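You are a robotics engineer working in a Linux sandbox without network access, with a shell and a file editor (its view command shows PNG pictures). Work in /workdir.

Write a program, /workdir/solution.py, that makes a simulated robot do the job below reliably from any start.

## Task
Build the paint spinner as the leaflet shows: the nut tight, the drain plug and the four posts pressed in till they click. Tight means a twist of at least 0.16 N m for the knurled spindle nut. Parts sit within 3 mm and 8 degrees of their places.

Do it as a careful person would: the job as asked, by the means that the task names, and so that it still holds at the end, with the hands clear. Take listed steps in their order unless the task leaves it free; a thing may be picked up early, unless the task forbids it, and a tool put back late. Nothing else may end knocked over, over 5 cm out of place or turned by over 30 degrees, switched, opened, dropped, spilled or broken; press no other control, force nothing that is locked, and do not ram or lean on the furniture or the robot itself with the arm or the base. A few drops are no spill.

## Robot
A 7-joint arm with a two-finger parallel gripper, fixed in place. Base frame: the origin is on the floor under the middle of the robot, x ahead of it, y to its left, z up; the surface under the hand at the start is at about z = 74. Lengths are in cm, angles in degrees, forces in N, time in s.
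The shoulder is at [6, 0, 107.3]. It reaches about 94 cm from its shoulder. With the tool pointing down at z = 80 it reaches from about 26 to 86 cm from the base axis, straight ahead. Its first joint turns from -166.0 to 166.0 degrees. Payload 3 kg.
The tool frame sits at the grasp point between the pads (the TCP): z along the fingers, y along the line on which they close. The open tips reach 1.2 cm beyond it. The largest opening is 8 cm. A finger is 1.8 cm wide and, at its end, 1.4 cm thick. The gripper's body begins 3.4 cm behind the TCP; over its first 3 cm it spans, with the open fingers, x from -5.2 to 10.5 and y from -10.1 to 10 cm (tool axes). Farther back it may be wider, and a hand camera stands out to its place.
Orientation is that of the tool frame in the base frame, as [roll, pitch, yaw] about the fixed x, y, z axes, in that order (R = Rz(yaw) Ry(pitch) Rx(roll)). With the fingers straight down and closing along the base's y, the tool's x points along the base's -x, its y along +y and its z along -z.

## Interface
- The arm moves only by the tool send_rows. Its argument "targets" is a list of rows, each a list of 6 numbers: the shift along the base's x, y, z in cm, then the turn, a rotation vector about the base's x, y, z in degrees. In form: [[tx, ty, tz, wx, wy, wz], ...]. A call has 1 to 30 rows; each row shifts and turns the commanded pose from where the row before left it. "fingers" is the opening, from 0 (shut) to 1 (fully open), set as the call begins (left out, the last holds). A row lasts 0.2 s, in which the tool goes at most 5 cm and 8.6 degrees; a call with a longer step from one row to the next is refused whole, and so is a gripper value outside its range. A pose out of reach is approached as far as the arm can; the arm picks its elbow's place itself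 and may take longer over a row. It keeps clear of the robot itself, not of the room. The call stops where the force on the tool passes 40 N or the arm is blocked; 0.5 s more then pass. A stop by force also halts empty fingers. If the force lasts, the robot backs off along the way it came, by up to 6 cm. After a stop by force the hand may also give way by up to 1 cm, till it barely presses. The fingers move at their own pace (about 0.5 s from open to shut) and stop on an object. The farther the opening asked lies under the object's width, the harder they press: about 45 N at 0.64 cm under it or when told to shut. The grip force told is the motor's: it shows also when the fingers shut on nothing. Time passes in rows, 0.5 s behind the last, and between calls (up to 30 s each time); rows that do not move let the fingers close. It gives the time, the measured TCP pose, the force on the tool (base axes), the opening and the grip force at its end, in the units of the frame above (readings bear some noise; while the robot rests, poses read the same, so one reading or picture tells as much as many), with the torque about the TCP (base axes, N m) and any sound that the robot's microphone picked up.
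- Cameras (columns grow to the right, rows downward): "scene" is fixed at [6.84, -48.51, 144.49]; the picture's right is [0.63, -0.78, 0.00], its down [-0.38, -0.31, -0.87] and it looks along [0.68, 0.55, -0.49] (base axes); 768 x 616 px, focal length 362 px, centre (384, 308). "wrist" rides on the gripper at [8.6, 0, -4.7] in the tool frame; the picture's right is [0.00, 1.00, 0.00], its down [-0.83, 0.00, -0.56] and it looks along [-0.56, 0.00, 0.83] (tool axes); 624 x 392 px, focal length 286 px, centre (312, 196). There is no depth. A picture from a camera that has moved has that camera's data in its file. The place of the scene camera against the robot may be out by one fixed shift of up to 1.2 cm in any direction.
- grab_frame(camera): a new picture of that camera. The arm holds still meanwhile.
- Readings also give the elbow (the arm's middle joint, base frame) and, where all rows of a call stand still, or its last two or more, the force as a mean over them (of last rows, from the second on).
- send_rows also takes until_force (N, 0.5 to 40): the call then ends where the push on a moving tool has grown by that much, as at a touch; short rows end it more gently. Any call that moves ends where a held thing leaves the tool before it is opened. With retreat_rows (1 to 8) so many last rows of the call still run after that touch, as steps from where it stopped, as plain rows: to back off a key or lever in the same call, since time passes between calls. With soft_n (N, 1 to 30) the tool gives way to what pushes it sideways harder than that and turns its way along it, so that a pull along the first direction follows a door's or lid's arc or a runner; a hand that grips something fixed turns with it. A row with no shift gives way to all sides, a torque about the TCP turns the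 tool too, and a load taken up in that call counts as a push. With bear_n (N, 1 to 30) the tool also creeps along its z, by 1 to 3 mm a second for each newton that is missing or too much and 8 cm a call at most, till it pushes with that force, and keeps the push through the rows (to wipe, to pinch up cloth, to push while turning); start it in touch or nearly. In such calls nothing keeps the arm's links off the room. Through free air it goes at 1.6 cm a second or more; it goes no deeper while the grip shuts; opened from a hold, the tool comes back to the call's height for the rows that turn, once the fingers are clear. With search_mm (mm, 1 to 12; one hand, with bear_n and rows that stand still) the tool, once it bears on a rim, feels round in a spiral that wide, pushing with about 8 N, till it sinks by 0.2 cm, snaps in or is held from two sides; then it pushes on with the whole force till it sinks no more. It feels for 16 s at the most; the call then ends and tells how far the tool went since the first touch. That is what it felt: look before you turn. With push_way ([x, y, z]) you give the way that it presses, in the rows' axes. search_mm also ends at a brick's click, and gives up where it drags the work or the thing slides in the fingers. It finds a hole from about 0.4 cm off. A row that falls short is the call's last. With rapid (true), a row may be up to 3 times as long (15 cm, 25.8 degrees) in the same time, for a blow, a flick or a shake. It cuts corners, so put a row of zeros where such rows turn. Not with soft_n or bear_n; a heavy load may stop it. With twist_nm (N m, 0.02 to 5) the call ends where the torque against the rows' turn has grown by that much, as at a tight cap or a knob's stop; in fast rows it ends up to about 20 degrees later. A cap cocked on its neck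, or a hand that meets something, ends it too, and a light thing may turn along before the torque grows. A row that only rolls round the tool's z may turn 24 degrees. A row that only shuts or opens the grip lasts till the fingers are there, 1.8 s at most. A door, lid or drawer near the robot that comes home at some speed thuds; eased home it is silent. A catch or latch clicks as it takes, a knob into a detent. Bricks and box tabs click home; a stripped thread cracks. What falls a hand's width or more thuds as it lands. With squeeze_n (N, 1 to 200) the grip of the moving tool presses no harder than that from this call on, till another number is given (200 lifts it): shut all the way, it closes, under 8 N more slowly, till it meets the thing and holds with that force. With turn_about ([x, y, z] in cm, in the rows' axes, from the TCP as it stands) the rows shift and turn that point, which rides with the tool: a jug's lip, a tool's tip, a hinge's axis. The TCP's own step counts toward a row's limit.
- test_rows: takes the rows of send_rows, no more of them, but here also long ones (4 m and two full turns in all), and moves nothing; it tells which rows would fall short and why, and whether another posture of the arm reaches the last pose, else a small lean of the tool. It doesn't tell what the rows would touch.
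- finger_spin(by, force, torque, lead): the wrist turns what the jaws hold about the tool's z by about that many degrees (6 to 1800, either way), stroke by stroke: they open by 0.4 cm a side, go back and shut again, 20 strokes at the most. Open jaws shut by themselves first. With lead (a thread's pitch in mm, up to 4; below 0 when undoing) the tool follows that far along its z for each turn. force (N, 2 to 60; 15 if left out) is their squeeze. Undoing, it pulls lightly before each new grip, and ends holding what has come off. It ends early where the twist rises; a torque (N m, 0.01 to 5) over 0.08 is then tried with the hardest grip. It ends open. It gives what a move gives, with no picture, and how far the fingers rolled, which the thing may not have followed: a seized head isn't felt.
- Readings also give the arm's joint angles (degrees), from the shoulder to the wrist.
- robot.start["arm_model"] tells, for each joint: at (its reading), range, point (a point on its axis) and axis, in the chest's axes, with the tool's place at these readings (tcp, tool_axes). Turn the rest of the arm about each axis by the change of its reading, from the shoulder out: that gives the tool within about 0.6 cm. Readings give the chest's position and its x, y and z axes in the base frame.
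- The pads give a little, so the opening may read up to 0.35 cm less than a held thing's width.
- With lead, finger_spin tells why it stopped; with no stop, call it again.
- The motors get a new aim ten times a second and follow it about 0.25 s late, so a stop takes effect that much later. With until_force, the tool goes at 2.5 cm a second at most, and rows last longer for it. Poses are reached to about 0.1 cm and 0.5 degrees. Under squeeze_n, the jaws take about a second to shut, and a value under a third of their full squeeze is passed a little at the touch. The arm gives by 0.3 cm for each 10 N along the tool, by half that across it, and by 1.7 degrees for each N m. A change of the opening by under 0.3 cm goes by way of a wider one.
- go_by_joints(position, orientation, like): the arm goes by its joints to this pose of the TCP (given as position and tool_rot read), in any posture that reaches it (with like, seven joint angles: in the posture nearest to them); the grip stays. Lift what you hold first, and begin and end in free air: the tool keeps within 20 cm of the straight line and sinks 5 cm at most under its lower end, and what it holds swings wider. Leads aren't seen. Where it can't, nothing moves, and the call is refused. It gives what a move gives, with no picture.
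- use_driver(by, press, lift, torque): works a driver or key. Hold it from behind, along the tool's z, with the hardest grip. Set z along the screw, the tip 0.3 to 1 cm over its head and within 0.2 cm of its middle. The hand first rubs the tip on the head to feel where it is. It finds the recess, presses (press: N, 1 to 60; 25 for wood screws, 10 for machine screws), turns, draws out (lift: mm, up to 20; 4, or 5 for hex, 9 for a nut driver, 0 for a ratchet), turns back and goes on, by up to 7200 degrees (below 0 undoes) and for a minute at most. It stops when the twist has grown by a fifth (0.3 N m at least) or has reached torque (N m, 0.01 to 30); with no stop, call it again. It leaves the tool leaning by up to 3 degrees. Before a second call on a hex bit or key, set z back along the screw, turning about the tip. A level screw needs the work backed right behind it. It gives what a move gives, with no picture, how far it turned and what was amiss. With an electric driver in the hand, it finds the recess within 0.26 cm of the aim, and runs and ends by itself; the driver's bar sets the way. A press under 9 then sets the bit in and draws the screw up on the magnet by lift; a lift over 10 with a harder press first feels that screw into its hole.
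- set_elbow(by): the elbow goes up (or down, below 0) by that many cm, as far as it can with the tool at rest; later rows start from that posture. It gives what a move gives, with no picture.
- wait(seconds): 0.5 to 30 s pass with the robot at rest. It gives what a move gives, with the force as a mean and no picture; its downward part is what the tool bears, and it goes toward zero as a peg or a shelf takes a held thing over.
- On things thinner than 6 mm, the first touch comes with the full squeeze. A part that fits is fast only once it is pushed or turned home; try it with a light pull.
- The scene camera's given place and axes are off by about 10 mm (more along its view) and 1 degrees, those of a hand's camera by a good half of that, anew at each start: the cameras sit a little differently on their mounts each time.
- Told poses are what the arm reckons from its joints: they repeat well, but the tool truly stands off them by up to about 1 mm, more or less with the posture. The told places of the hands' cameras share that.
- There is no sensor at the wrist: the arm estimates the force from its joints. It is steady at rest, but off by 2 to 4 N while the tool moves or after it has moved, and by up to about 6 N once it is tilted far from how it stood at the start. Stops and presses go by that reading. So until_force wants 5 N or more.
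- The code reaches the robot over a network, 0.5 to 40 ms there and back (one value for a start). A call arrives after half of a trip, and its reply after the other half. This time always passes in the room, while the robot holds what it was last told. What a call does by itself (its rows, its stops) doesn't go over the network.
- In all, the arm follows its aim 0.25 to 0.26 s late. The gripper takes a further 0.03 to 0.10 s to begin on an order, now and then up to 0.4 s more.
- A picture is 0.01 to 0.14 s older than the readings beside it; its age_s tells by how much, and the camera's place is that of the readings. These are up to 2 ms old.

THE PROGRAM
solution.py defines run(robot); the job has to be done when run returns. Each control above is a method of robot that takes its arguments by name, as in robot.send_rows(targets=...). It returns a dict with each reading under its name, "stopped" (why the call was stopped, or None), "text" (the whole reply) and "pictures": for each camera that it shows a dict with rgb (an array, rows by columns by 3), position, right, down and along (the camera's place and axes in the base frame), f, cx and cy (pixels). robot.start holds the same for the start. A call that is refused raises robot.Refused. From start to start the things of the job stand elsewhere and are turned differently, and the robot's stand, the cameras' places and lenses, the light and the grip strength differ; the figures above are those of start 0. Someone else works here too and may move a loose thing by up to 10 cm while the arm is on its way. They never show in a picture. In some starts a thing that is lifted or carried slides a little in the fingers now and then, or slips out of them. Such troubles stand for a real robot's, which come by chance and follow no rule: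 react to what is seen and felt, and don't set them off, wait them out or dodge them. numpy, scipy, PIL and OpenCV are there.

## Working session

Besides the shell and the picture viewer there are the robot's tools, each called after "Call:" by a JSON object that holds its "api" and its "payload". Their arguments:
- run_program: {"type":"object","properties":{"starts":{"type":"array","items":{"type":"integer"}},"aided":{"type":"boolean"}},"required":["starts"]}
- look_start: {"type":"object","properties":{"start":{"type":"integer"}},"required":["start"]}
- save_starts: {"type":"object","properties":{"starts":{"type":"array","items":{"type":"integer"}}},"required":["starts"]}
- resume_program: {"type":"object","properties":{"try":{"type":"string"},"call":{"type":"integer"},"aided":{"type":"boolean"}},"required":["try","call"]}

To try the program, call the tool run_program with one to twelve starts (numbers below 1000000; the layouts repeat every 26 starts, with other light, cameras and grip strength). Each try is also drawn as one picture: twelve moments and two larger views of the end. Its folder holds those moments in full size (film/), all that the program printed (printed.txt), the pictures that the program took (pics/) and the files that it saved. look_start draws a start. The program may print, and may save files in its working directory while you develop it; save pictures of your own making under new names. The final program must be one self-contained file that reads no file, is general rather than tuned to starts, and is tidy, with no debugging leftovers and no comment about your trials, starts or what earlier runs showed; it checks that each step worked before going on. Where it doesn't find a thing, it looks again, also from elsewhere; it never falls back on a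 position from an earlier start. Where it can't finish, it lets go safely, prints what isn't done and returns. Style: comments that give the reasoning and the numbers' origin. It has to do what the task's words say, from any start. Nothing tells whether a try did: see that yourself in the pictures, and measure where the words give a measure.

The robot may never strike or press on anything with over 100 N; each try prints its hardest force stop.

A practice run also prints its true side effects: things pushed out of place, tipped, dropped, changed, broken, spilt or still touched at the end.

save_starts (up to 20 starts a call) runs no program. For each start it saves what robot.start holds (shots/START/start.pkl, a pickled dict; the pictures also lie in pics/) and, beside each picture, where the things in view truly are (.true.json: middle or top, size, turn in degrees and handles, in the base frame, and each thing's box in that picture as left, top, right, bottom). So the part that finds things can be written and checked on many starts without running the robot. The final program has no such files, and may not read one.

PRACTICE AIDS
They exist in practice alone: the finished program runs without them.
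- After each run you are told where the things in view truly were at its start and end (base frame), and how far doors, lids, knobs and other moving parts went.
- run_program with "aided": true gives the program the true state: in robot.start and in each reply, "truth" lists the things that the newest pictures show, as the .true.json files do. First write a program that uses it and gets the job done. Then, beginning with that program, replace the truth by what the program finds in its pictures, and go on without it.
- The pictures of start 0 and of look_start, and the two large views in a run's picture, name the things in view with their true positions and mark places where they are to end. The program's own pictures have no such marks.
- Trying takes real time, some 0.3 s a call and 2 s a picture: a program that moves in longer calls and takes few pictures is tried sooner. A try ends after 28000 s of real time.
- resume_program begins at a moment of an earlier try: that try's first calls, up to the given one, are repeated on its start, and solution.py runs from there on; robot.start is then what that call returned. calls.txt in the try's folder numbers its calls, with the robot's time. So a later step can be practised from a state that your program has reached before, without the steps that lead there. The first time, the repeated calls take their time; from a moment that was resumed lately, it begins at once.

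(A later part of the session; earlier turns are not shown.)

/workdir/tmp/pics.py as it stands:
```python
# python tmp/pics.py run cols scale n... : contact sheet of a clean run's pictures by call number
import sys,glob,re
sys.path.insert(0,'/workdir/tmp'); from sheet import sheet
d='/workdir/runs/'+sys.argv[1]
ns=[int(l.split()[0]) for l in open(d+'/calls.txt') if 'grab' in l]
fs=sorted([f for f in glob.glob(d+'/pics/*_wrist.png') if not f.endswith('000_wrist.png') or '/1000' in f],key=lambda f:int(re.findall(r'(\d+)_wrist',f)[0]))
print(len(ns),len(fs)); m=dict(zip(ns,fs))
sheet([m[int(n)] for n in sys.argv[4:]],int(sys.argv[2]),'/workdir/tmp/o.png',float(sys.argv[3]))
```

```bash
cd /workdir && cat src/d_fit.py
```

```text
# ---------------------------------------------------------------- pictures

# The hand camera's told place in the tool frame; its axes are right, down and along.
MOUNT = Pose((8.58, 0, -4.71), np.array([(0, 1, 0), (-0.827, 0, -0.5622), (-0.5622, 0, 0.827)]).T)
FAINT_EDGE, CLEAR_EDGE = 0.025, 0.10  # contrast of the pictures' grain, and of a plain edge


def tints(rgb):
    """Log of red over green, green over blue, and brightness: the light only adds to each."""
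    red, green, blue = np.moveaxis(rgb + 2, -1, 0)
    return np.log(red / green), np.log(green / blue), np.log((red + green + blue) / 3)


class Lens:
    """How the camera sits off its told place, and how the table looks through it."""

    def __init__(self):
        self.values, self.offset, self.table_tint = np.zeros(6), Pose(), None

    def set(self, values):
        self.values, self.offset = values, Pose(values[:3], turn(values[3:]))

    def balance(self, views):
        """Under any colour cast, the table is the brownest large surface: by 0.3 against floor and walls."""
        warm, yellow, light = tints(np.array([view.smooth[::4, ::4] for view in views]))
        lit = light > np.median(light) - 0.5
        brown = lit & (warm + yellow > np.percentile((warm + yellow)[lit], 85) - 0.12)
        self.table_tint = [np.median(tint[brown]) for tint in (warm, yellow, light)]


class View:
    """A picture and where it was taken from."""

    def __init__(self, picture, lens, opening):
        axes = np.array([picture[key] for key in ("right", "down", "along")], float).T
        self.told = Pose(picture["position"], Rotation.from_matrix(axes).as_matrix())
        self.f, self.centre = picture["f"], np.array([picture["cx"], picture["cy"]]) - 0.5
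        self.smooth = cv2.GaussianBlur(np.asarray(picture["rgb"], np.float32), (0, 0), 0.7)
        self.size = np.array(self.smooth.shape[1::-1])
        self.lens, self.opening = lens, opening
        self.mask_fingers()

    @property
    def camera(self):
        return self.told @ self.lens.offset

    def pixels(self, points):
        q = self.camera.into(points)
        return self.centre + self.f * q[..., :2] / np.maximum(q[..., 2:], 0.01)

    def mask(self, bodies):
        """The pixels covered by convex bodies, each given by its corners."""
        mask = np.zeros(self.smooth.shape[:2], np.uint8)
        for corners in bodies:
            corners = corners[self.camera.into(corners)[:, 2] > 1]
            if len(corners):
                hull = cv2.convexHull(np.round(self.pixels(corners)).astype(np.int32))
                cv2.fillConvexPoly(mask, hull, 1)
                cv2.polylines(mask, [hull], True, 1, 4)
        return mask > 0

    def mask_fingers(self):
        tool = self.told @ MOUNT.inverse()
        finger = np.array([(x, self.opening / 2 + y, z) for x in (-1, 1)
                           for y, z in ((0, 1.15), (1.5, 1.15), (0, -3), (2.6, -3))])
        self.fingers = self.mask([tool.out(finger * [1, side, 1]) for side in (-1, 1)])

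    def shows(self, points):
        """Which points lie in the picture and not behind a finger, and their rows and columns."""
        pixels = self.pixels(points)
        seen = np.all((pixels > 4) & (pixels < self.size - 5), -1)
        column, row = np.moveaxis((pixels * seen[..., None] + 0.5).astype(int), -1, 0)
        return seen & ~self.fingers[row, column], (row, column)

    def sees(self, points, screens):
        """Which points it shows with none of the screening things before them."""
        seen, eye = self.shows(points)[0], self.camera.p
        middle = points.mean(0) if len(points) else eye
        way, spread = unit(middle - eye), length(points - middle).max(initial=0)
        for screen in screens:
            if seen.any() and length(np.cross(screen.centre - eye, way)) < screen.shape.ball + spread:
                seen[seen] = ~screen.shape.hides(screen.pose.into(points[seen]), screen.pose.into(eye))
        return seen

    def colours(self):
        """Each pixel's colour. The limits lie between the materials' measured tints, less the table's."""
        warm, yellow, light = (a - b for a, b in zip(tints(self.smooth), self.lens.table_tint))
        brown, plain = warm + yellow, abs(warm - yellow) < 0.22
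        rules = {
            RED: (warm - yellow > 0.22) & (light > -1.5),
            YELLOW: (yellow > 0.45) & (warm > -0.3) & (light > -1.5),
            GREEN: (warm < -0.6) & (yellow > -0.1),
            BLUE: brown < -1.08,
            SLATE: (brown < -0.6) & plain,
            BLACK: (brown < -0.12) & (light < -0.5) | (light < -1.5),
            GREY: (brown < -0.22) & plain,
            WOOD: (yellow - warm > 0.07) & (brown > -0.1),
            BARE: plain,
        }
        return np.select(list(rules.values()), list(rules)).astype(np.uint16)

    def unexplained(self, things):
        """The colours, with those pixels marked KNOWN that the given things account for."""
        colours = self.colours.copy()
        for thing in things:
            covered = self.mask([thing.pose.out(corners) for corners in thing.shape.corners])
            colours[covered & (colours & thing.shape.colours > 0)] = KNOWN
        return colours

    def slopes(self):
        """The products xx, xy and yy of the colours' slopes, in the measure of contrast."""
        x, y = (cv2.Sobel(self.smooth, -1, *order, scale=1.5 / 8) for order in ((1, 0), (0, 1)))
        level = cv2.blur(self.smooth.mean(2), (7, 7)) + 25
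        return np.dstack([np.sum(a * b, 2) / level ** 2 for a, b in ((x, x), (x, y), (y, y))])

    def contrast(self, pixels, normals, offsets):
        """How sharply the colour changes across the normals, as a share of the brightness."""
        ahead, behind = (
            cv2.remap(self.smooth, np.float32(pixels[:, None] + normals[:, None] * (offsets + step)[:, None]),
                      None, cv2.INTER_LINEAR, borderMode=cv2.BORDER_REPLICATE) for step in (0.75, -0.75))
        return length(ahead - behind) / ((ahead + behind).mean((1, 2))[:, None] / 2 + 25)

    def outline(self, thing, screens):
        """The thing's visible edge points (own frame), their pixels, normals and weights."""
        points, tangents, weights = thing.shape.outline(thing.pose.into(self.camera.p))
        seen = self.sees(thing.pose.out(points), screens)
        points, tangents, weights = points[seen], tangents[seen], weights[seen]
        pixels = self.pixels(thing.pose.out(points))
        along = unit(self.pixels(thing.pose.out(points + 0.01 * tangents)) - pixels)
        return points, pixels, along[:, ::-1] * [1, -1], weights

    def match(self, thing, reach, screens):
        """Pairs the thing's edge points with the picture's edges within reach (pixels)."""
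        points, pixels, normals, weights = self.outline(thing, screens)
        if not len(points):
            return Match(points, pixels, normals, weights, weights)
        offsets = np.arange(-reach - 0.5, reach + 0.6, 0.5)
        c = self.contrast(pixels, normals, offsets)
        left, mid, right = c[:, :-2], c[:, 1:-1], c[:, 2:]
        clear = np.clip((mid - FAINT_EDGE) / (CLEAR_EDGE - FAINT_EDGE), 0, 1) * (mid >= left) * (mid > right)
        merit = clear * (1 + mid) * np.exp(-(offsets[1:-1] / reach) ** 2)
        row, best = np.arange(len(points)), merit.argmax(1)
        left, mid, right = left[row, best], mid[row, best], right[row, best]
        fine = np.clip(0.25 * (right - left) / np.maximum(2 * mid - left - right, 1e-6), -0.25, 0.25)
        found = pixels + normals * (offsets[best + 1] + fine)[:, None]
        return Match(points, found, normals, weights, clear[row, best])

    def match_patch(self, thing, *_):
        """Pairs the bounds of the thing's main body with those of the largest patch of its colour.

        That is rough, but right however far off the thing or the lens is thought to be.
        """
        patch = cv2.morphologyEx(np.uint8(self.colours == thing.shape.colour), cv2.MORPH_OPEN, np.ones((5, 5)))
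        contours = cv2.findContours(patch, cv2.RETR_EXTERNAL, cv2.CHAIN_APPROX_SIMPLE)[0]
        border = max(contours, key=cv2.contourArea, default=np.zeros((1, 1, 2), int))[:, 0]
        corners, normals = thing.shape.corners[0], ring(1, 24)[:, :2]
        points = corners[(self.pixels(thing.pose.out(corners)) @ normals.T).argmax(0)]
        found = border[(border @ normals.T).argmax(0)]
        return Match(points, found, normals, np.ones(24), np.all((found > 2) & (found < self.size - 3), 1))


# ---------------------------------------------------------------- fitting shapes to pictures

Match = collections.namedtuple("Match", "points found normals weights clear")


def misses(view, thing, match):
    """By how many pixels the thing's edge points lie off the edges found for them."""
    return np.sum((view.pixels(thing.pose.out(match.points)) - match.found) * match.normals, 1)


def solve(residuals, weights, start, spread, scale):
    """Robust Gauss-Newton. The values are drawn to 0 with the given standard deviations."""
    values, free = np.array(start, float), np.flatnonzero(spread)
    prior, r = np.diag(1 / spread[free] ** 2), residuals(values)
    J = np.array([(residuals(values + 1e-3 * np.eye(len(values))[k]) - r) / 1e-3 for k in free])
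    for _ in range(4):
        w = weights / (1 + (r / scale) ** 2) ** 2
        values[free] -= np.linalg.solve((J * w) @ J.T + prior, (J * w) @ r + prior @ values[free])
        r = residuals(values)
    return values


def fit(things, views, spread, reaches, screens=(), lens_spread=0, pivot=None, pair=View.match):
    """Moves the things, and the lens if it has any spread, till their edges lie on the pictures'.

    spread says how far a thing may be off along and about the axes; 0 holds it fast. Given a pivot
    (a frame), the things move as one, about that. Edges are paired anew for each of the reaches.
    """
    lens, pivots = views[0].lens, [pivot or Pose(thing.centre) for thing in things]
    before = [frame.inverse() @ thing.pose for frame, thing in zip(pivots, things)]
    spreads = np.r_[np.full(6, lens_spread), np.tile(spread, 1 if pivot else len(things))]
    values = np.r_[lens.values, np.zeros(len(spreads) - 6)]

    def residuals(values):
        lens.set(values[:6])
        moves = itertools.cycle(values[6:].reshape(-1, 2, 3))
        for thing, frame, pose, (shift, twist) in zip(things, pivots, before, moves):
            thing.pose = frame @ Pose(shift, turn(twist)) @ pose
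        return np.concatenate([misses(*sight) for sight in sights])

    for reach in reaches:
        sights = [(view, thing, pair(view, thing, reach, without(screens, thing)))
                  for view in views for thing in things]
        sights = [sight for sight in sights if sight[2].clear.any()]
        if sights:
            weights = np.concatenate([match.weights * match.clear for _, _, match in sights])
            values = solve(residuals, weights, values, spreads, 0.3 + reach / 3)


def slide(thing, views, shifts, screens):
    """Shifts the thing by that one of the shifts which lays most of its edges on the pictures'."""
    merit = np.zeros(len(shifts))
    for view in views:
        outline = view.outline(thing, without(screens, thing))
        points, _, normals, weights = (a[::len(a) // 80 + 1] for a in outline)
        seen, at = view.shows(thing.pose.out(points) + shifts[:, None])
        products = normals[:, [0, 0, 1]] * normals[:, [0, 1, 1]] * [1, 2, 1]
        slopes = view.slopes[at]
        # An edge that runs across the expected one counts for nothing.
        across = 2 * np.einsum("spk,pk->sp", slopes, products) - slopes[..., 0] - slopes[..., 2]
        merit += (seen * np.minimum(np.sqrt(np.maximum(across, 0)), 2 * CLEAR_EDGE)) @ weights
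    if merit.any():
        thing.pose = thing.pose.shifted(shifts[merit.argmax()])


def square(reach, step):
    """Level shifts up to the reach."""
    span = np.arange(-int(reach / step), int(reach / step) + 1) * step
    return lattice(span, span, [0]).reshape(-1, 3)


def edge_support(thing, views, screens):
    """The share of the thing's visible edges that the pictures have within about a pixel."""
    found = total = 0.0
    for view in views:
        match = view.match(thing, 2, without(screens, thing))
        found += np.sum(match.weights * match.clear * np.exp(-(misses(view, thing, match) / 1.3) ** 4))
        total += match.weights.sum()
    return found / (total + 3)


def colour_support(thing, views, screens):
    """How far the thing's visible body has its colours, and how much of it is visible."""
    points, right = thing.pose.out(thing.shape.body), []
    for view in views:
        seen = points[view.sees(points, without(screens, thing))]
        right.extend(view.colours[view.shows(seen)[1]] & thing.shape.colours > 0)
    enough = 0.35 if thing.shape.colours & GREY else 0.7  # steel walls mirror the table
    return min(1, sum(right) / (len(right) + 1) / enough), len(right) / len(points)


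def support(thing, views, screens):
    return edge_support(thing, views, screens) * colour_support(thing, views, screens)[0]


def scale_votes(arm, views, screens):
    """How many of the arm's scale marks show as dark lines, less those that ought to and don't."""
    votes = 0
    for view, x in itertools.product(views, ARM_MARKS):
        patch = arm.pose.out(lattice(x + np.linspace(-0.4, 0.4, 17), np.linspace(-0.6, 0.6, 13), [arm.shape.height]))
        if unit(view.camera.p - arm.centre) @ arm.pose.axis > 0.3 and view.sees(patch[8, ::6, 0], screens).all():
            profile = view.smooth[view.shows(patch)[1]].mean((1, 2, 3))
            votes += 1 if profile.min() < (1 - 2 * FAINT_EDGE) * np.median(profile) else -1
    return votes
```

```bash
cd /workdir && grep -n "" runs/060_start170/out.txt | cut -c1-200 | sed -n 1,140p | grep -vE "^\d+:$" | tail -90
```

```text
51: 303 mount shield 0
52: 303   pick shield cost 0.0 lean 0/0 play 1.8 at [ 60.01 -33.64  75.35]
53: 307     confirm support 0.90 shield true [60.0, -33.6, 74.6] err [ 0.02 -0.04  0.05] tilt 0/0
54: 322   grip: held shield true [69.0, 18.0, 90.2] err [0.08 0.03 0.03] tilt 0/0
55: 330     sits support 0.79 shield true [68.9, 18.0, 83.3] err [ 0.08 -0.03  0.01] tilt 0/0
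56: 330   sits shield true [68.9, 18.0, 83.3] err [0.14 0.01 0.05] tilt 0/0 | foot [69.04 18.01]
57: 330 mount hub 0
58: 330   pick hub cost 1.1 lean 25/25 play 1.8 at [ 89.03 -14.63  75.62]
59: 335     confirm support 0.91 hub true [89.1, -14.6, 75.6] err [ 0.09  0.01 -0.03] tilt 0/0 yaw 0
60: 350   grip: held hub true [69.0, 18.1, 91.0] err [ 0.09 -0.12  0.09] tilt 0/0 yaw 1
61: 360     sits support 0.85 hub true [69.0, 18.0, 85.6] err [ 0.01  0.04 -0.05] tilt 0/0 yaw 0
62: 360   sits hub true [69.0, 18.0, 85.6] err [ 0.04  0.01 -0.03] tilt 0/0 yaw 0 | foot [69.04 18.01]
63: 360 mount red arm 0
64: 360   pick red arm cost 0.3 lean 0/0 play 1.8 at [ 47.39 -23.27  75.36]
65: 365     confirm support 0.91 red arm true [47.4, -23.2, 74.4] err [ 0.   -0.08 -0.01] tilt 0/0 yaw -0
66: 381   see_in_hand support 0.04 red arm true [71.4, 22.4, 86.5] err [-2.23 -3.96  4.34] tilt 1/53 yaw 24
67: 381   see_in_hand support 0.02 red arm true [71.4, 22.4, 86.5] err [-2.23 -4.42  4.87] tilt 1/53 yaw 24
68: 386   grip: held red arm true [71.6, 22.8, 85.7] err [-2.51 -4.8   4.27] tilt 2/46 yaw 24
69: 387   ~ send_rows [68.54, 18.32, 88.73] F [0.0, -2.1, 0.3] w 0.31   stopped in row 10: the held thing left the tool; the commanded pose is now the measured one
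70: 388   LOSE check_hold red arm true [71.6, 22.8, 85.7] err [-3.05 -4.48  2.06] tilt 0/46 yaw 25
71: 388 !!! Setback: the red arm slipped out of the fingers. 
72: 396 mount red arm 1
73: 396   seek red arm
74: 431     !!! NOT THERE red arm true [73.4, 24.7, 76.8] err [ 0.46 -0.02 -0.02] tilt 1/0 yaw 2
75: 508 !!! Setback: the red arm is not to be seen. 
76: 517 mount red arm 2
77: 520     LOSE look red arm true [73.4, 24.7, 76.8] err [-0.39 -1.94  9.2 ] tilt 0/0 yaw -3
78: 523     sits support 0.05 red arm true [73.4, 24.7, 76.8] err [-0.39 -2.   10.08] tilt 0/0 yaw -3
79: 523   !!! SITS NOT red arm true [73.4, 24.7, 76.8] err [-0.39 -2.   10.08] tilt 0/0 yaw -3 | foot [73.01 22.76]
80: 523   seek red arm
81: 628 !!! Setback: the red arm is not to be seen. 
82: 637 mount red arm 3
83: 703 !!! Setback: the foot has not come along. 
84: 710 mount red arm 4
85: 776 !!! Setback: the foot has not come along. 
86: 782 mount red arm 5
87: 849 !!! Setback: the foot has not come along. 
88: 855 mount red arm 6
89: 874   foot now foot true [75.0, 13.2, 81.4] err [-0.01  0.12  0.05] tilt 0/0
90: 874   seek red arm
91: 888     inspected red arm true [79.7, 13.0, 76.8] err [ 0.09 -0.01  0.01] tilt 2/0 yaw 1
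92: 888   pick red arm cost 3.5 lean 15/15 play 1.8 at [80.18 16.69 78.04]
93: 893     confirm support 0.93 red arm true [79.7, 13.0, 76.8] err [0.07 0.   0.01] tilt 2/0 yaw 0
94: 914   grip: held red arm true [74.8, 13.5, 90.0] err [ 0.15 -0.17 -0.03] tilt 0/2 yaw 0
95: 915   ~ send_rows [77.07, 10.21, 88.73] F [0.1, -2.1, 0.0] w 2.73   stopped in row 15: the force on the tool changed by as much as was asked; the commanded pose now lies on the row's line, as far 
96: 917   ~ send_rows [76.91, 10.23, 88.72] F [0.5, -3.1, -0.2] w 2.73   stopped in row 4: the force on the tool changed by as much as was asked; the commanded pose now lies on the row's line, as far 
97: 919   ~ send_rows [77.05, 10.08, 88.68] F [1.1, -1.2, -0.2] w 2.73   stopped in row 5: the force on the tool changed by as much as was asked; the commanded pose now lies on the row's line, as far 
98: 921   ~ send_rows [77.07, 10.33, 88.66] F [0.5, -0.8, 0.2] w 2.73   stopped in row 5: the force on the tool changed by as much as was asked; the commanded pose now lies on the row's line, as far a
99: 923   ~ send_rows [76.84, 10.19, 88.64] F [0.9, -2.5, 1.1] w 2.73   stopped in row 3: the force on the tool changed by as much as was asked; the commanded pose now lies on the row's line, as far a
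100: 925   ~ send_rows [77.17, 10.13, 88.63] F [0.1, -1.2, -0.4] w 2.73   stopped in row 5: the force on the tool changed by as much as was asked; the commanded pose now lies on the row's line, as far
101: 927   ~ send_rows [76.99, 10.39, 88.87] F [1.1, -4.2, -1.4] w 2.73   stopped in row 4: the force on the tool changed by as much as was asked; the commanded pose now lies on the row's line, as far
102: 930   ~ send_rows [76.9, 9.98, 88.5] F [0.5, -2.9, 1.2] w 2.73   stopped in row 6: the force on the tool changed by as much as was asked; the commanded pose now lies on the row's line, as far alo
103: 932   ~ send_rows [77.25, 10.32, 88.48] F [-1.2, -3.9, 0.4] w 2.73   stopped in row 5: the force on the tool changed by as much as was asked; the commanded pose now lies on the row's line, as far
104: 934   ~ send_rows [76.77, 10.24, 88.75] F [0.1, -3.8, -0.3] w 2.73   stopped in row 4: the force on the tool changed by as much as was asked; the commanded pose now lies on the row's line, as far
105: 943     sits support 0.86 red arm true [75.0, 13.2, 86.0] err [ 0.02  0.04 -0.06] tilt 0/0 yaw -0
106: 943   sits red arm true [75.0, 13.2, 86.0] err [0.   0.03 0.  ] tilt 0/0 yaw -0 | foot [74.99 13.32]
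107: 961 foot now foot true [69.2, 17.9, 81.4] err [-0.15 -0.04  0.05] tilt 0/0
108: 961 mount yellow arm 0
109: 968   inspected yellow arm true [72.7, -13.0, 75.6] err [ 0.   -0.06  0.03] tilt 7/7 yaw -0
110: 968   pick yellow arm cost 0.5 lean 5/2 play 1.8 at [ 72.63 -13.07  76.48]
111: 971     confirm support 0.90 yellow arm true [72.7, -13.0, 75.6] err [-0.01 -0.06  0.03] tilt 7/7 yaw -1
112: 987   grip: held yellow arm true [69.0, 17.9, 89.9] err [ 0.07 -0.03 -0.07] tilt 0/0 yaw -0
113: 995     sits support 0.92 yellow arm true [69.1, 17.9, 86.8] err [-0.03  0.    0.02] tilt 0/0 yaw 0
114: 995   sits yellow arm true [69.1, 17.9, 86.8] err [-0.03  0.    0.  ] tilt 0/0 yaw 0 | foot [69.05 17.86]
115: 995 mount washer 0
116: 995   pick washer cost 0.0 lean 0/0 play 1.8 at [ 58.51 -13.99  75.39]
117: 999     confirm support 0.96 washer true [58.5, -14.0, 74.1] err [0.02 0.01 0.  ] tilt 0/0
118:1003     ~ send_rows [58.48, -13.97, 75.34] F [0.0, -0.6, 0.3] w 4.55   stopped in row 12: the force on the tool changed by as much as was asked; the commanded pose now lies on the row's line, as 
119:1017   grip: held washer true [69.0, 17.9, 89.4] err [ 0.1  -0.02  0.22] tilt 0/0
120:1025     sits support 0.84 washer true [69.1, 17.9, 87.3] err [ 0.06 -0.04 -0.06] tilt 0/0
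121:1025   sits washer true [69.1, 17.9, 87.3] err [-0.05 -0.04  0.  ] tilt 0/0 | foot [69.05 17.86]
122:1025 mount nut 0
123:1025   pick nut cost 0.0 lean 0/0 play 1.8 at [ 63.72 -25.51  75.35]
124:1029     confirm support 0.79 nut true [63.7, -25.5, 74.7] err [ 0.04 -0.04  0.  ] tilt 0/0
125:1044   grip: held nut true [69.0, 17.9, 90.3] err [ 0.06 -0.02 -0.03] tilt 0/0
126:1045   ~ send_rows [69.09, 17.88, 90.24] F [-0.9, -1.2, 0.7] w 2.72   stopped in row 6: the force on the tool changed by as much as was asked; the commanded pose now lies on the row's line, as far
127:1047   ~ send_rows [68.94, 17.91, 90.23] F [-0.9, -2.7, -0.6] w 2.72   stopped in row 5: the force on the tool changed by as much as was asked; the commanded pose now lies on the row's line, as fa
128:1049   ~ send_rows [69.05, 17.68, 90.22] F [0.2, -2.9, 0.1] w 2.72   stopped in row 5: the force on the tool changed by as much as was asked; the commanded pose now lies on the row's line, as far 
129:1051   ~ send_rows [69.18, 18.0, 90.24] F [-0.5, -2.1, -0.7] w 2.72   stopped in row 4: the force on the tool changed by as much as was asked; the commanded pose now lies on the row's line, as far
130:1053   ~ send_rows [68.87, 17.87, 90.2] F [-1.3, -1.6, 0.0] w 2.72   stopped in row 5: the force on the tool changed by as much as was asked; the commanded pose now lies on the row's line, as far 
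131:1062     sits support 0.79 nut true [69.2, 17.9, 89.0] err [-0.03 -0.05  0.08] tilt 0/0
132:1062   sits nut true [69.2, 17.9, 89.0] err [-0.15 -0.04  0.  ] tilt 0/0 | foot [69.05 17.86]
133:1062 tighten
134:1069   ~ finger_spin [69.14, 17.81, 88.95] F [0.3, -2.5, -0.3] w 4.36  720.0 
135:1073   ~ finger_spin [69.14, 17.85, 89.05] F [-0.6, -3.2, -2.4] w 4.25  720.0 
136:1077   ~ finger_spin [69.14, 17.84, 89.14] F [-0.8, -0.7, -2.9] w 4.27  720.0 
137:1081   ~ finger_spin [69.12, 17.83, 89.11] F [0.7, -2.8, -1.3] w 4.17  2.0 the twist at the wrist rose to the torque asked for
138:1085   twist 0.29
139:1089   twist 0.26
140:1093   twist 0.24grep: warning: stray \ before d
```

```bash
cd /workdir && awk '$1>=364 && $1<=390' runs/060_start170/io.txt | cut -c1-260; grep -n "" runs/060_start169/out.txt | cut -c1-170 | awk -F: '{print}' | sed -n '/mount red post 0/,$p' | head -70
```

```text
364 send_r {'targets': ([0.0, 0.0, -0.87, -0.0, 0.0, 0.0], 1)} -> 593.0 [47.37, -23.31, 82.36] [179.9, -0.1, 160.1] F [-0.8, -1.5, 1.3] T [0.15, -0.12, 0.05] w 7.98 0.1 j [-30, 16, 0, 142, 0, 22, -10]  
366 send_r {'targets': ([0.0, 0.0, 0.0, 0.0, 0.0, 0.0], 2), 'fingers': 0.5750000000000003} -> 595.3 [47.37, -23.31, 82.37] [179.9, -0.1, 160.1] F [-0.7, -1.4, 0.8] T [0.17, -0.11, 0.04] w 4.64 0.2 j [-30, 16, 0, 142, 0, 22, -10]  
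367 send_r {'targets': ([0.0, 0.0, -6.4, 0.0, 0.0, 0.0], 13), 'until_force': 6} -> 598.4 [47.34, -23.3, 76.0] [180.0, -0.1, 160.1] F [0.5, -1.1, 0.3] T [0.13, 0.07, 0.1] w 4.64 0.2 j [-30, 26, 0, 140, 0, 14, -10]  
368 send_r {'targets': ([0.0, 0.0, -0.6, 0.0, 0.0, 0.0], 5), 'until_force': 6} -> 600.0 [47.39, -23.27, 75.42] [180.0, -0.1, 160.1] F [-1.0, -1.5, 0.5] T [0.23, -0.11, 0.16] w 4.64 0.1 j [-29, 27, 0, 139, 0, 13, -10]  
369 send_r {'targets': ([0.0, 0.0, 0.0, 0.0, 0.0, 0.0], 6), 'fingers': 0.0, 'squeeze_n': 6} -> 603.1 [47.39, -23.27, 75.43] [180.0, -0.1, 160.1] F [-1.0, -1.3, 0.4] T [0.24, -0.1, 0.15] w 2.79 7.0 j [-29, 27, 0, 139, 0, 13, -10]  
370 send_r {'targets': ([0.0, 0.0, 0.0, 0.0, 0.0, 0.0], 6), 'fingers': 0.0, 'squeeze_n': 27} -> 604.8 [47.39, -23.28, 75.43] [180.0, -0.1, 160.1] F [-1.1, -1.4, 0.2] T [0.23, -0.15, 0.15] w 2.76 26.1 j [-29, 27, 0, 139, 0, 13, -10]  
371 send_r {'targets': ([0.0, 0.0, 2.0, 0.0, 0.0, 0.0], 7), 'until_force': 15} -> 606.7 [47.41, -23.34, 77.47] [180.0, -0.1, 160.1] F [0.1, -0.2, -1.9] T [0.19, 0.04, -0.1] w 2.76 26.6 j [-29, 24, 0, 140, 0, 16, -10]  
372 send_r {'targets': ([0.0, 0.0, 4.14, 0.0, 0.0, 0.0], 4)} -> 608.4 [47.35, -23.29, 81.51] [179.9, -0.1, 160.1] F [-0.4, -1.6, -1.6] T [0.21, -0.05, -0.06] w 2.76 25.8 j [-29, 17, 0, 142, 0, 21, -10]  
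373 send_r {'targets': ([5.66, 16.84, 0.0, 0.0, -0.0, 21.57], 10)} -> 611.0 [53.02, -6.46, 81.58] [179.6, 0.1, -178.5] F [-1.3, -2.9, -0.8] T [0.35, -0.24, -0.07] w 2.76 26.3 j [-16, 17, 7, 142, -5, 21, -6]  
374 send_r {'targets': ([-0.93, 17.74, 3.0, 0.0, -0.0, 21.57], 11)} -> 614.3 [51.94, 11.04, 84.5] [179.8, -0.1, -158.7] F [-5.0, -9.3, -0.8] T [0.13, -0.08, -0.95] w 3.04 28.5 j [-4, 13, 16, 143, -8, 26, -2]  
375 go_by_ {} -> 615.5 [51.94, 11.03, 84.47] [179.6, -0.3, -158.4] F [-4.7, -7.5, -1.1] T [0.1, 0.05, -0.82] w 3.05 28.9 j [11, 12, 2, 142, 0, 26, -8]  
376 send_r {'targets': ([10.71, 4.92, 5.0, -0.05, -0.18, 43.3], 12)} -> 618.6 [63.03, 15.96, 89.67] [-179.3, 0.3, -114.8] F [2.6, -7.1, 1.3] T [0.11, -0.55, -0.78] w 3.94 26.1 j [6, 21, 10, 119, -6, 40, -46]  
377 send_r {'targets': ([6.21, 1.77, 3.0, -0.05, -0.07, 22.86], 6)} -> 620.4 [69.1, 18.02, 92.64] [-179.7, 0.3, -91.0] F [2.0, -2.8, 1.7] T [0.22, -0.4, -0.28] w 3.2 26.5 j [4, 28, 13, 102, -8, 50, -68]  
378 go_by_ {} -> 621.4 [69.14, 18.04, 92.61] [-179.3, 0.2, -90.9] F [4.0, -1.7, 0.0] T [0.07, -0.29, -0.36] w 3.18 26.3 j [15, 27, 1, 103, 0, 49, -73]  
379 send_r {'targets': ([-0.0, 0.0, -0.23, 0.0, 0.0, -0.0], 1)} -> 622.1 [69.16, 18.01, 92.47] [-179.2, 0.3, -91.0] F [3.3, -2.0, 0.9] T [0.15, -0.36, -0.27] w 3.18 25.7 j [15, 28, 1, 103, 0, 49, -73]  
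380 send_r {'targets': ([-0.07, -0.0, -0.12, 0.0, 0.0, 0.0], 1)} -> 622.9 [69.15, 17.95, 92.38] [-179.0, 0.3, -91.1] F [3.7, -1.9, 1.7] T [0.23, -0.44, -0.3] w 3.17 25.9 j [15, 27, 1, 103, 0, 49, -73]  
382 send_r {'targets': ([0.0, 0.0, -1.4, 0.0, 0.0, 0.0], 5), 'until_force': 6} -> 624.5 [69.3, 17.9, 91.16] [-178.6, 0.5, -91.4] F [5.8, -2.9, 5.8] T [0.37, -0.69, -0.46] w 3.21 26.9 j [15, 28, 1, 103, 0, 47, -72]  
383 send_r {'targets': ([-0.16, 0.06, -0.17, 0.0, 0.0, 0.0], 1)} -> 625.2 [69.24, 17.89, 91.01] [-178.5, 0.5, -91.6] F [7.3, -3.4, 5.6] T [0.33, -0.65, -0.56] w 3.24 27.5 j [15, 28, 1, 104, 0, 46, -72]  
384 send_r {'targets': ([-0.12, 0.07, -0.08, 0.0, 0.0, 0.0], 1)} -> 626.0 [69.11, 17.91, 90.93] [-178.4, 0.6, -91.7] F [8.7, -3.3, 6.5] T [0.34, -0.66, -0.6] w 3.27 28.5 j [15, 28, 1, 104, 0, 46, -72]  
385 send_r {'targets': ([-0.04, 0.06, -0.04, 0.0, 0.0, 0.0], 1)} -> 626.7 [69.06, 17.99, 90.94] [-178.3, 0.6, -91.7] F [9.2, -4.1, 7.1] T [0.35, -0.61, -0.6] w 3.28 28.8 j [15, 28, 1, 104, 0, 46, -72]  
387 send_r {'targets': ([0.0, 0.0, -3.8, 0.0, 0.0, 0.0], 20), 'until_force': 6} -> 629.1 [68.54, 18.32, 88.73] [-179.7, 0.2, -91.0] F [0.0, -2.1, 0.3] T [0.25, -0.02, -0.03] w 0.31 0.1 j [15, 30, 1, 104, -1, 45, -72] stopped in row 10: the held thing left the 
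388 send_r {'targets': ([0.0, 0.0, 0.0, 0.0, 0.0, 0.0], 4)} -> 630.4 [68.54, 18.35, 88.77] [-179.7, 0.2, -91.0] F [-0.6, -2.1, 0.1] T [0.2, -0.09, -0.04] w 0.0 25.4 j [15, 30, 1, 104, -1, 45, -72]  
389 send_r {'targets': ([0.0, 0.0, 3.0, 0.0, 0.0, 0.0], 2)} -> 631.4 [68.48, 18.36, 91.82] [-179.7, 0.2, -91.0] F [-0.6, -1.9, -0.4] T [0.21, -0.1, -0.14] w 0.0 26.2 j [15, 27, 1, 104, -1, 48, -72]  
390 send_r {'targets': ([0.16, -1.66, 8.21, -10.13, 1.65, -13.02], 4), 'fingers': 1.0} -> 632.7 [68.75, 16.64, 100.01] [180.0, -10.0, -104.1] F [-0.2, -2.0, -0.6] T [0.13, -0.04, 0.0] w 8.0 0.0 j [20, 24, -3, 95, -8, 66, -56]  
138: 736 mount red post 0
139: 746   !!! NOT THERE red post true [51.2, 49.3, 74.7] err [-0.52 -0.33  0.17] tilt 87/90
140: 746   seek red post
141: 763     !!! NOT THERE red post true [51.2, 49.3, 74.7] err [-0.39 -0.31  0.01] tilt 83/90
142: 796     !!! NOT THERE red post true [51.2, 49.3, 74.7] err [0.05 0.2  0.36] tilt 69/90
143: 871     inspected red post true [51.2, 49.3, 74.7] err [0.08 0.07 0.15] tilt 91/90
144: 871   shift red post
145: 871     nudge red post
146: 879       LOSE find_again red post true [51.2, 49.3, 74.7] err [0.08 0.07 0.15] tilt 91/90
147: 879       seek red post
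148: 897         !!! NOT THERE red post true [51.2, 49.3, 74.7] err [-0.41 -0.23 -0.  ] tilt 85/90
149: 927         !!! NOT THERE red post true [51.2, 49.3, 74.7] err [-0.01  0.22  0.44] tilt 70/90
150: 970         inspected red post true [51.2, 49.3, 74.7] err [0.08 0.05 0.18] tilt 92/90
151: 970   shift red post
152: 970     nudge red post
153: 977       LOSE find_again red post true [51.2, 49.3, 74.7] err [0.08 0.05 0.18] tilt 92/90
154: 977       seek red post
155: 996         inspected red post true [50.9, 49.0, 74.7] err [-0.02 -0.05  0.19] tilt 92/90
156: 996   shift red post
157: 996     nudge red post
158:1004       LOSE find_again red post true [50.9, 49.0, 74.7] err [-0.02 -0.05  0.19] tilt 92/90
159:1004       seek red post
160:1023         inspected red post true [50.6, 48.7, 74.7] err [0.08 0.09 0.42] tilt 98/90
161:1023   shift red post
162:1023     nudge red post
163:1032       LOSE find_again red post true [50.6, 48.7, 74.7] err [0.08 0.09 0.42] tilt 98/90
164:1032       seek red post
165:1049         inspected red post true [50.2, 48.7, 74.7] err [-0.26 -0.58  0.61] tilt 106/90
166:1049 !!! Setback: no grip brings the red post to its place. 
167:1056 mount red post 1
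168:1065   inspected red post true [50.2, 48.7, 74.7] err [-0.28 -0.56  0.58] tilt 104/90
169:1065   bring_out red post
170:1084     foot now foot true [37.1, 66.2, 81.4] err [-0.1  -0.07  0.05] tilt 0/0
171:1084     shift red post
172:1084       nudge red post
173:1091         LOSE find_again red post true [50.2, 48.7, 74.7] err [-0.28 -0.56  0.58] tilt 104/90
174:1091         seek red post
175:1107           inspected red post true [50.2, 48.7, 74.7] err [0.11 0.   0.23] tilt 94/90
176:1107   shift red post
177:1107     nudge red post
178:1117       LOSE find_again red post true [50.2, 48.7, 74.7] err [0.11 0.   0.23] tilt 94/90
179:1117       seek red post
180:1133         inspected red post true [49.2, 47.5, 74.7] err [0.08 0.05 0.12] tilt 92/90
181:1133   shift red post
182:1133     nudge red post
183:1141       LOSE find_again red post true [49.2, 47.5, 74.7] err [0.08 0.05 0.12] tilt 92/90
184:1141       seek red post
185:1157         inspected red post true [41.8, 39.2, 74.7] err [0.09 0.04 0.1 ] tilt 90/90
186:1157   pick red post cost 3.7 lean 25/65 play 1.8 at [41.2  38.2  75.67]
187:1162     confirm support 0.82 red post true [41.8, 39.2, 74.7] err [0.12 0.03 0.1 ] tilt 90/90
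188:1180   grip: held red post true [31.6, 71.8, 89.1] err [-0.04  0.05  0.03] tilt 0/1
189:1181   ~ send_rows [30.49, 72.2, 88.58] F [-1.8, 0.4, 1.8] w 1.39 snap  stopped in row 3: it sank and bears again, or is held from two sides; the commanded pose is no
190:1190   sits red post true [31.6, 71.9, 87.7] err [-0.09 -0.09  0.05] tilt 0/0 | foot [37.   66.13]  [0.04 0.03 0.  ] tilt 0/0 yaw -0  [ 0.01 -0.04  0.  ] tilt 0/0 yaw
191:1208 foot now foot true [43.1, 61.6, 81.4] err [-0.01  0.02  0.05] tilt 0/0
192:1208 tighten
193:1216   ~ finger_spin [43.12, 61.61, 89.17] F [-1.4, -0.7, -0.4] w 4.27  2.0 the twist at the wrist rose to the torque asked for
194:1220   twist 0.29
195:1224   twist 0.16
196:1228   twist 0.00
197:1232   twist 0.00
198:1236   twist 0.29
199:1242 mount red post 0
200:1242   pick red post cost 0.0 lean 0/0 play 1.8 at [64.94 26.46 77.3 ]
201:1247     confirm support 0.94 red post true [64.9, 26.5, 76.0] err [ 0.   -0.05  0.05] tilt 0/0
202:1261   grip: held red post true [48.3, 55.3, 89.1] err [0.   0.05 0.02] tilt 0/0
203:1262   ~ send_rows [48.41, 55.45, 88.67] F [0.3, -0.8, 3.4] w 1.42 snap  stopped in row 3: it sank and bears again, or is held from two sides; the commanded pose is n
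204:1271   sits red post true [48.3, 55.5, 87.7] err [-0.01 -0.15  0.05] tilt 0/0 | foot [43.09 61.62]  [0.01 0.06 0.  ] tilt 0/0 yaw 0  [-0.01 -0.01  0.  ] tilt 0/0 yaw 
205:1271 mount yellow post 0
206:1271   pick yellow post cost 0.1 lean 2/2 play 1.8 at [55.56 27.05 76.6 ]
207:1276     confirm support 0.88 yellow post true [55.5, 27.1, 75.6] err [ 0.07 -0.05  0.05] tilt 0/0
```

```bash
cd /workdir && grep -n "" runs/060_start169/out.txt | cut -c1-170 | sed -n '1,60p'; OMP_NUM_THREADS=1 python tmp/pics.py '060_start169' 3 0.8 739 742 746 866 868 871 2>&1 | tail -3
```

```text
1:   0 survey 0
2:  44   find_foot support 0.92 foot true [43.1, 61.5, 81.4] err [0.03 0.05 0.05] tilt 0/0
3:  72 lens [-0.02  0.37 -0.23  0.14 -0.02 -0.51] missing [] cpu 14
4:  72    foot true [43.1, 61.5, 81.4] err [0.03 0.05 0.05] tilt 0/0
5:  72 make_room 0
6:  72   bring_out red post
7:  72     shift red post
8:  72       pick red post cost 0.0 lean 0/0 play 1.8 at [52.53 53.43 77.3 ]
9:  76         confirm support 0.91 red post true [52.5, 53.4, 76.0] err [0.06 0.02 0.05] tilt 0/0
10:  82       set_down
11:  84         ~ send_rows [42.72, 55.23, 85.58] F [0.1, -0.2, -0.9] w 0.0   stopped in row 8: the held thing left the tool; the commanded pose is now the measured one
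12:  85         LOSE check_hold red post true [52.5, 53.4, 76.0] err [-9.78  1.83  8.33] tilt 0/0
13:  85 !!! Setback: the red post slipped out of the fingers. 
14:  85 make_room 1
15:  85   seek red post
16: 100     inspected red post true [50.9, 49.2, 74.7] err [0.05 0.05 0.16] tilt 91/90
17: 107   inspected red post true [50.9, 49.2, 74.7] err [0.05 0.04 0.2 ] tilt 91/90
18: 107   bring_out red post
19: 140     foot now foot true [36.9, 66.2, 81.4] err [0.05 0.04 0.05] tilt 0/0
20: 140     shift red post
21: 140       nudge red post
22: 147         LOSE find_again red post true [50.9, 49.2, 74.7] err [0.05 0.04 0.2 ] tilt 91/90
23: 147         seek red post
24: 163           inspected red post true [50.8, 49.1, 74.7] err [0.08 0.02 0.17] tilt 90/90
25: 170   inspected red post true [50.8, 49.1, 74.7] err [0.08 0.01 0.16] tilt 91/90
26: 170   bring_out red post
27: 170     foot now foot true [36.9, 66.2, 81.4] err [0.05 0.04 0.05] tilt 0/0
28: 170     shift red post
29: 170       nudge red post
30: 178         LOSE find_again red post true [50.8, 49.1, 74.7] err [0.08 0.01 0.16] tilt 91/90
31: 178         seek red post
32: 193           inspected red post true [51.4, 49.6, 74.7] err [0.07 0.01 0.16] tilt 90/90
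33: 200   inspected red post true [51.4, 49.6, 74.7] err [ 0.07 -0.01  0.18] tilt 91/90
34: 200   bring_out red post
35: 200     foot now foot true [36.9, 66.2, 81.4] err [0.05 0.04 0.05] tilt 0/0
36: 200     shift red post
37: 200       nudge red post
38: 207         LOSE find_again red post true [51.4, 49.6, 74.7] err [ 0.07 -0.01  0.18] tilt 91/90
39: 207         seek red post
40: 222           inspected red post true [51.2, 49.3, 74.7] err [-0.52 -0.33  0.17] tilt 87/90
41: 231   inspected red arm true [60.9, 48.3, 75.8] err [0.04 0.05 0.04] tilt 0/0 yaw 0
42: 231   bring_out red arm
43: 231     shift red arm
44: 231       pick red arm cost 0.2 lean 0/0 play 0.9 at [60.94 48.35 76.78]
45: 234         confirm support 0.91 red arm true [60.9, 48.3, 75.8] err [0.06 0.04 0.04] tilt 0/0 yaw 0
46: 241       set_down
47: 258         inspected red arm true [60.6, 7.8, 74.4] err [0.06 0.02 0.  ] tilt 2/0 yaw 0
48: 294 foot now foot true [43.2, 61.5, 81.4] err [-0.02  0.05  0.05] tilt 0/0
49: 294 mount bowl 0
50: 294   pick bowl cost 0.0 lean 0/0 play 1.8 at [17.57 65.58 77.6 ]
51: 297     confirm support 0.82 bowl true [17.6, 77.4, 76.5] err [-0.01  0.06  0.02] tilt 0/0
52: 311   grip: held bowl true [43.1, 61.6, 91.8] err [ 0.07 -0.02  0.21] tilt 0/1
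53: 321     sits support 0.93 bowl true [43.2, 61.6, 78.5] err [0.02 0.04 0.07] tilt 0/0
54: 321   sits bowl true [43.2, 61.6, 78.5] err [0.02 0.04 0.07] tilt 0/0 | foot [43.18 61.55]
55: 321 turn_bowl
56: 331   find_drain support 0.96 drain [46.07 70.63 76.22] tilt 0
57: 363   find_drain support 0.96 drain [36.61 54.83 76.22] tilt 0
58: 363 mount plug 0
59: 363   pick plug cost 1.1 lean 15/15 play 1.8 at [70.98 51.8  76.84]
60: 370     confirm support 0.83 plug true [71.0, 51.8, 75.3] err [0.08 0.03 0.05] tilt 0/0
    sheet([m[int(n)] for n in sys.argv[4:]],int(sys.argv[2]),'/workdir/tmp/o.png',float(sys.argv[3]))
           ~^^^^^^^^
KeyError: 742
```

```bash
cd /workdir && cat src/e_find.py; cat tmp/pics.py; awk '$1>=871 && $1<=880' runs/060_start169/io.txt | cut -c1-260
```

```text
# ---------------------------------------------------------------- finding things

STANDING, ANYHOW = (1, 1, 0, 0, 0, 10), (1, 1, 0.5, 10, 10, 10)  # spreads for fit
FOUND = 0.5  # support: a thing shows most of its edges, a look-alike or a shadow under half of them
GLIMPSED = 0.35  # will do for a thing at the very place where it is expected


class Scan:
    """Several views, read together: a thing has its colour at its place in all that show it."""

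    def __init__(self, views, known):
        self.views, self.known = views, list(known)
        self.colours = {view: view.unexplained(known) for view in views}

    def share(self, colours, points):
        """How far the views agree that the points have one of the colours; near views count more."""
        votes, voters = np.zeros((2, *points.shape[:-1]))
        for view in self.views:
            seen, at = view.shows(points)
            colour, weight = self.colours[view][at], seen / np.sum((points - view.camera.p) ** 2, -1)
            votes += weight * (colour & colours > 0)
            voters += weight * np.where(colour == KNOWN, 0.25, 1)
        return votes / (voters + 1e-4)

    def nearest(self, point):
        """The scan of just those few views that show the point best."""
        near, showing = copy.copy(self), [view for view in self.views if view.shows(point)[0]]
        near.views = sorted(showing, key=lambda view: length(view.camera.p - point))[:5]
        return near

    def spots(self, kind, area, allowed):
        """The likeliest places of the kind's colour on a level lattice, the best first."""
        shape, cell = SHAPES[kind], length(area[1, 0] - area[0, 0])
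        share = np.zeros(allowed.shape, np.float32)
        share[allowed] = self.share(shape.colour, area[allowed] + Z * np.clip(shape.height, 0.5, 1.2))
        blur = min(shape.radius * 0.6, 4) / cell
        share = ndimage.gaussian_filter(share, blur) - 0.7 * ndimage.gaussian_filter(share, 3 * blur)
        peaks = (share == ndimage.maximum_filter(share, int(3 * blur) | 1)) & (share > 0.03)
        return area[peaks][np.argsort(-share[peaks])]

    def guesses(self, kind, spot, turns):
        """For each turn, the thing where its body best covers its colour round the spot; best first."""
        shape = SHAPES[kind]
        cell = 0.2 + shape.ball / 80
        slack = int((0.7 + 0.4 * shape.ball) / cell)
        reach = slack + int((1.1 * shape.ball + 1.2) / cell)
        bodies = [Thing(kind).put(spot, R) for R in turns]
        for thing in bodies:
            # An arm may lie on its rests or on the table; between the two, the fit finds either.
            on_rests = "arm" in kind and thing.pose.tilt < 1 and spot[2] < TABLE + 0.1
            thing.pose.p[2] += spot[2] - thing.lowest + 0.9 * on_rests
        cells = [np.round((thing.pose.out(np.vstack([shape.body, shape.halo])) - spot) / cell).astype(int)
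                 for thing in bodies]
        span = np.arange(-reach, reach + 1)
        volume = spot + cell * lattice(span, span, np.arange(max(c[:, 2].max() for c in cells) + 1))
        share = self.share(shape.colours, volume)
        shifts = square(slack, 1)
        worth = np.r_[np.full(len(shape.body), 1 / len(shape.body)), np.full(len(shape.halo), -1 / len(shape.halo))]
        merits = []
        for thing, own in zip(bodies, cells):
            x, y, z = np.moveaxis(own + shifts[:, None] + [reach, reach, 0], -1, 0)
            merit = (share[x, y, z] * (z >= 0)) @ worth
            thing.pose = thing.pose.shifted(cell * shifts[merit.argmax()])
            merits.append(merit.max())
        return [bodies[k] for k in np.argsort(merits)[::-1] if merits[k] > 0.15]

    def identify(self, kind, spot):
        """The thing of this kind at the spot, however it lies, with its support."""
        near, best = self.nearest(spot + Z), (0.0, None)
        for odd, turns in enumerate(lies(kind)):
            if not near.views or best[0] > 0.8 or not turns:
                break
            for thing in near.guesses(kind, spot, turns)[:8 if odd else 6 if kind == "hub" else 3]:
                best = max(best, near.judge(thing, odd), key=first)
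        if kind in PEGS and best[1] and best[1].pose.tilt > 30:
            # Only the small peg tells which way round a pin lies: try it end for end.
            ends = Pose(Z * (SHAPES[kind].height + PEGS[kind]), turn(X * 180))
            best = max(best, near.judge(Thing(kind, best[1].pose @ ends), True), key=first)
        return best

    def judge(self, thing, odd):
        """Fits the thing, in its usual lie or in an odd one, and scores it."""
        spread = ANYHOW if odd or "arm" in thing.kind else STANDING
        slide(thing, self.views, square(3.5 if thing.kind == "bowl" else 0.8, 0.13), self.known)
        reaches = (10, 8, 5, 3, 2) if spread is ANYHOW and thing.shape.ball > 4 else (3, 3, 2)
        fit([thing], self.views, spread, reaches, self.known)
        if "arm" in thing.kind:
            faces = thing, Thing(thing.kind, thing.pose @ thing.shape.flip)
            thing = max(faces, key=lambda face: scale_votes(face, self.views, self.known))
        # Seen edge-on, a washer would pass for any line.
        views = [view for view in self.views
                 if thing.kind != "washer" or abs(unit(view.camera.p - thing.centre) @ thing.pose.axis) > 0.2]
        return support(thing, views, self.known) - self.doubt(thing, odd), thing

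    def doubt(self, thing, odd):
        """What speaks against a find: it is inside something, leans on air, or has been fitted more freely."""
        skin = thing.pose.out(thing.shape.skin)
        gap = min(other.shape.gap(other.pose.into(skin)).min() for other in self.known)
        doubt = 0.5 * (gap < -0.8)  # deeper than two things' errors add up to
        if odd:
            unpropped = thing.lean > 12 and gap > 0.5
            doubt += 0.06 + np.clip(max(-gap, TABLE - thing.lowest) - 0.2, 0.2 * unpropped, 0.25)
        return doubt

    def find(self, kind, area, allowed):
        best = FOUND, None
        for spot in self.spots(kind, area, allowed)[:5]:
            best = max(best, self.identify(kind, spot), key=first)
            if best[0] > 0.7:
                break
        return best

    def trace(self, kind, places):
        """Finds a thing at one of the places by its edges alone, as it takes for grey on grey."""
        near, best = self.nearest(places.mean(0)), (FOUND, None)
        shifts = (places[:, None] + square(0.14, 0.133)).reshape(-1, 3) - places.mean(0)
        for R in itertools.chain(*lies(kind)):
            thing = Thing(kind).put(places.mean(0), R)
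            if near.views and thing.lean < 1:
                thing.pose.p[2] += thing.centre[2] - thing.lowest
                slide(thing, near.views, shifts, [])
                best = max(best, near.judge(thing, thing.pose.tilt > 1), key=first)
            if best[0] > 0.7:
                break
        return best

    def table(self, area):
        """Which points of the lattice lie on the table top, a finger's width from its edge."""
        bare = ndimage.binary_opening(self.share(BARE, area) > 0.5, iterations=8)
        patches = ndimage.label(bare)[0]
        largest = np.argwhere(patches == np.bincount(patches[bare], minlength=1).argmax())
        top = np.zeros(bare.shape, np.uint8)
        cv2.fillConvexPoly(top, cv2.convexHull(np.int32(largest[:, ::-1])), 1)
        return ndimage.binary_erosion(top, iterations=6)

    def leaflet(self, area, table):
        """The leaflet stands where the bare table ends in the longest straight line of white."""
        area, table = area[::3, ::3], table[::3, ::3]
        white, bare = (np.float32(self.share(colour, area) * table) for colour in (GREY, BARE))
        window = lattice(*[np.arange(-23, 24) * length(area[1, 0] - area[0, 0])] * 2, [0])[:, :, 0]
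        merits = []
        for yaw in range(-90, 90, 3):
            behind, along, _ = np.moveaxis(window @ turn(Z * yaw), -1, 0)
            bands = [np.float32((abs(behind - offset) < 1.5) & (abs(along) < 21)) for offset in (1.5, -1.5)]
            merits.append(np.prod([cv2.filter2D(a, -1, b / b.sum()) for a, b in zip((white, bare), bands)], 0))
        k, i, j = np.unravel_index(np.argmax(merits), np.shape(merits))
        R = turn(Z * (3 * k - 90)) @ turn(-Y * 60)  # it leans back by 30 degrees
        sheet = Thing("leaflet").put(area[i, j] + R[:, 0] * 14.85, R)
        fit([sheet], self.views, (2, 2, 0.1, 2, 2, 5), (10, 6, 3))
        return sheet


def lies(kind):
    """The turns in which a thing usually stands, and those in which it may lie or lean."""
    oblong = not np.isscalar(SHAPES[kind].solids[0][0])
    usual = [turn(Z * yaw) for yaw in (range(0, 180, 5) if oblong else range(0, 90, 15) if kind == "hub" else [0])]
    if "arm" in kind:
        return usual, [R @ turn(lean) for R in usual for lean in (X * -35, X * 35, X * 90, Y * -20, Y * 20)]
    if oblong:
        return usual, []
    tilts = (10, 25) if kind == "bowl" else (35, 65, 90) if kind in REVERSIBLE else (35, 65, 90, 120)
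    return usual, [turn(X * 180)] + [turn(Z * yaw) @ turn(Y * tilt) for yaw in range(0, 360, 30) for tilt in tilts]


# python tmp/pics.py run cols scale n... : contact sheet of a clean run's pictures by call number
import sys,glob,re
sys.path.insert(0,'/workdir/tmp'); from sheet import sheet
d='/workdir/runs/'+sys.argv[1]
ns=[int(l.split()[0]) for l in open(d+'/calls.txt') if 'grab' in l]
fs=sorted([f for f in glob.glob(d+'/pics/*_wrist.png') if not f.endswith('000_wrist.png') or '/1000' in f],key=lambda f:int(re.findall(r'(\d+)_wrist',f)[0]))
print(len(ns),len(fs)); m=dict(zip(ns,fs))
sheet([m[int(n)] for n in sys.argv[4:]],int(sys.argv[2]),'/workdir/tmp/o.png',float(sys.argv[3]))
872 send_r {'targets': ([2.4, 3.01, -2.24, 18.84, 27.06, -33.05], 10), 'fingers': 1.0} -> 1538.7 [53.83, 52.33, 83.09] [177.4, -41.5, 134.1] F [-0.8, 1.5, 0.2] T [-0.12, 0.02, 0.11] w 8.0 0.0 j [35, 49, 6, 85, 46, 58, 56]  
873 send_r {'targets': ([0.24, 0.3, -0.25, 1.41, 3.58, -2.72], 1), 'fingers': 1.0} -> 1539.4 [54.09, 52.62, 82.89] [179.8, -45.2, 129.4] F [-1.9, 2.2, 1.0] T [-0.07, -0.05, 0.08] w 8.0 0.0 j [33, 50, 7, 83, 48, 59, 58]  
874 send_r {'targets': ([-0.0, 0.0, -0.25, -0.0, 0.0, -0.0], 1)} -> 1540.1 [54.09, 52.61, 82.63] [179.7, -45.2, 129.5] F [-2.2, 1.5, 0.9] T [-0.22, -0.02, 0.13] w 8.0 0.0 j [33, 51, 7, 83, 48, 59, 58]  
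875 send_r {'targets': ([0.0, 0.0, 0.0, 0.0, 0.0, 0.0], 2), 'fingers': 0.0} -> 1543.4 [54.09, 52.61, 82.63] [179.7, -45.2, 129.5] F [-1.9, 1.2, 0.7] T [-0.16, 0.0, 0.01] w 0.0 0.0 j [33, 51, 7, 83, 48, 59, 58]  
876 send_r {'targets': ([0.0, 0.0, -5.4, 0.0, 0.0, 0.0], 11), 'until_force': 6} -> 1546.1 [54.09, 52.57, 77.18] [179.8, -45.2, 129.5] F [-1.5, 1.2, 1.2] T [-0.08, -0.09, 0.02] w 0.0 0.1 j [33, 57, 8, 80, 49, 56, 55]  
877 send_r {'targets': ([0.0, 0.0, -0.6, 0.0, 0.0, 0.0], 5), 'until_force': 6} -> 1547.6 [54.11, 52.59, 76.63] [179.7, -45.2, 129.5] F [-1.1, 0.9, 1.9] T [-0.05, 0.01, 0.16] w 0.0 0.0 j [33, 58, 8, 80, 49, 56, 55]  
878 send_r {'targets': ([-6.62, -5.44, 0.0, 0.0, 0.0, 0.0], 30), 'until_force': 20} -> 1554.1 [47.44, 47.09, 76.65] [179.7, -45.2, 129.5] F [0.4, 1.2, -0.9] T [0.07, 0.23, 0.15] w 0.0 0.0 j [30, 46, 11, 103, 54, 48, 45]  
879 send_r {'targets': ([-3.43, -2.81, 0.0, 0.0, 0.0, 0.0], 15), 'until_force': 20} -> 1557.7 [44.0, 44.21, 76.63] [179.7, -45.1, 129.5] F [-0.2, 2.1, 1.0] T [-0.11, 0.17, 0.26] w 0.0 0.1 j [30, 40, 11, 112, 59, 46, 40]  
880 send_r {'targets': ([0.0, 0.0, 5.94, 0.0, 0.0, 0.0], 3)} -> 1558.8 [43.95, 44.18, 82.56] [179.8, -45.1, 129.4] F [-0.3, 0.2, -0.4] T [0.07, 0.12, -0.01] w 0.0 0.0 j [30, 32, 10, 116, 57, 50, 44]  
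```

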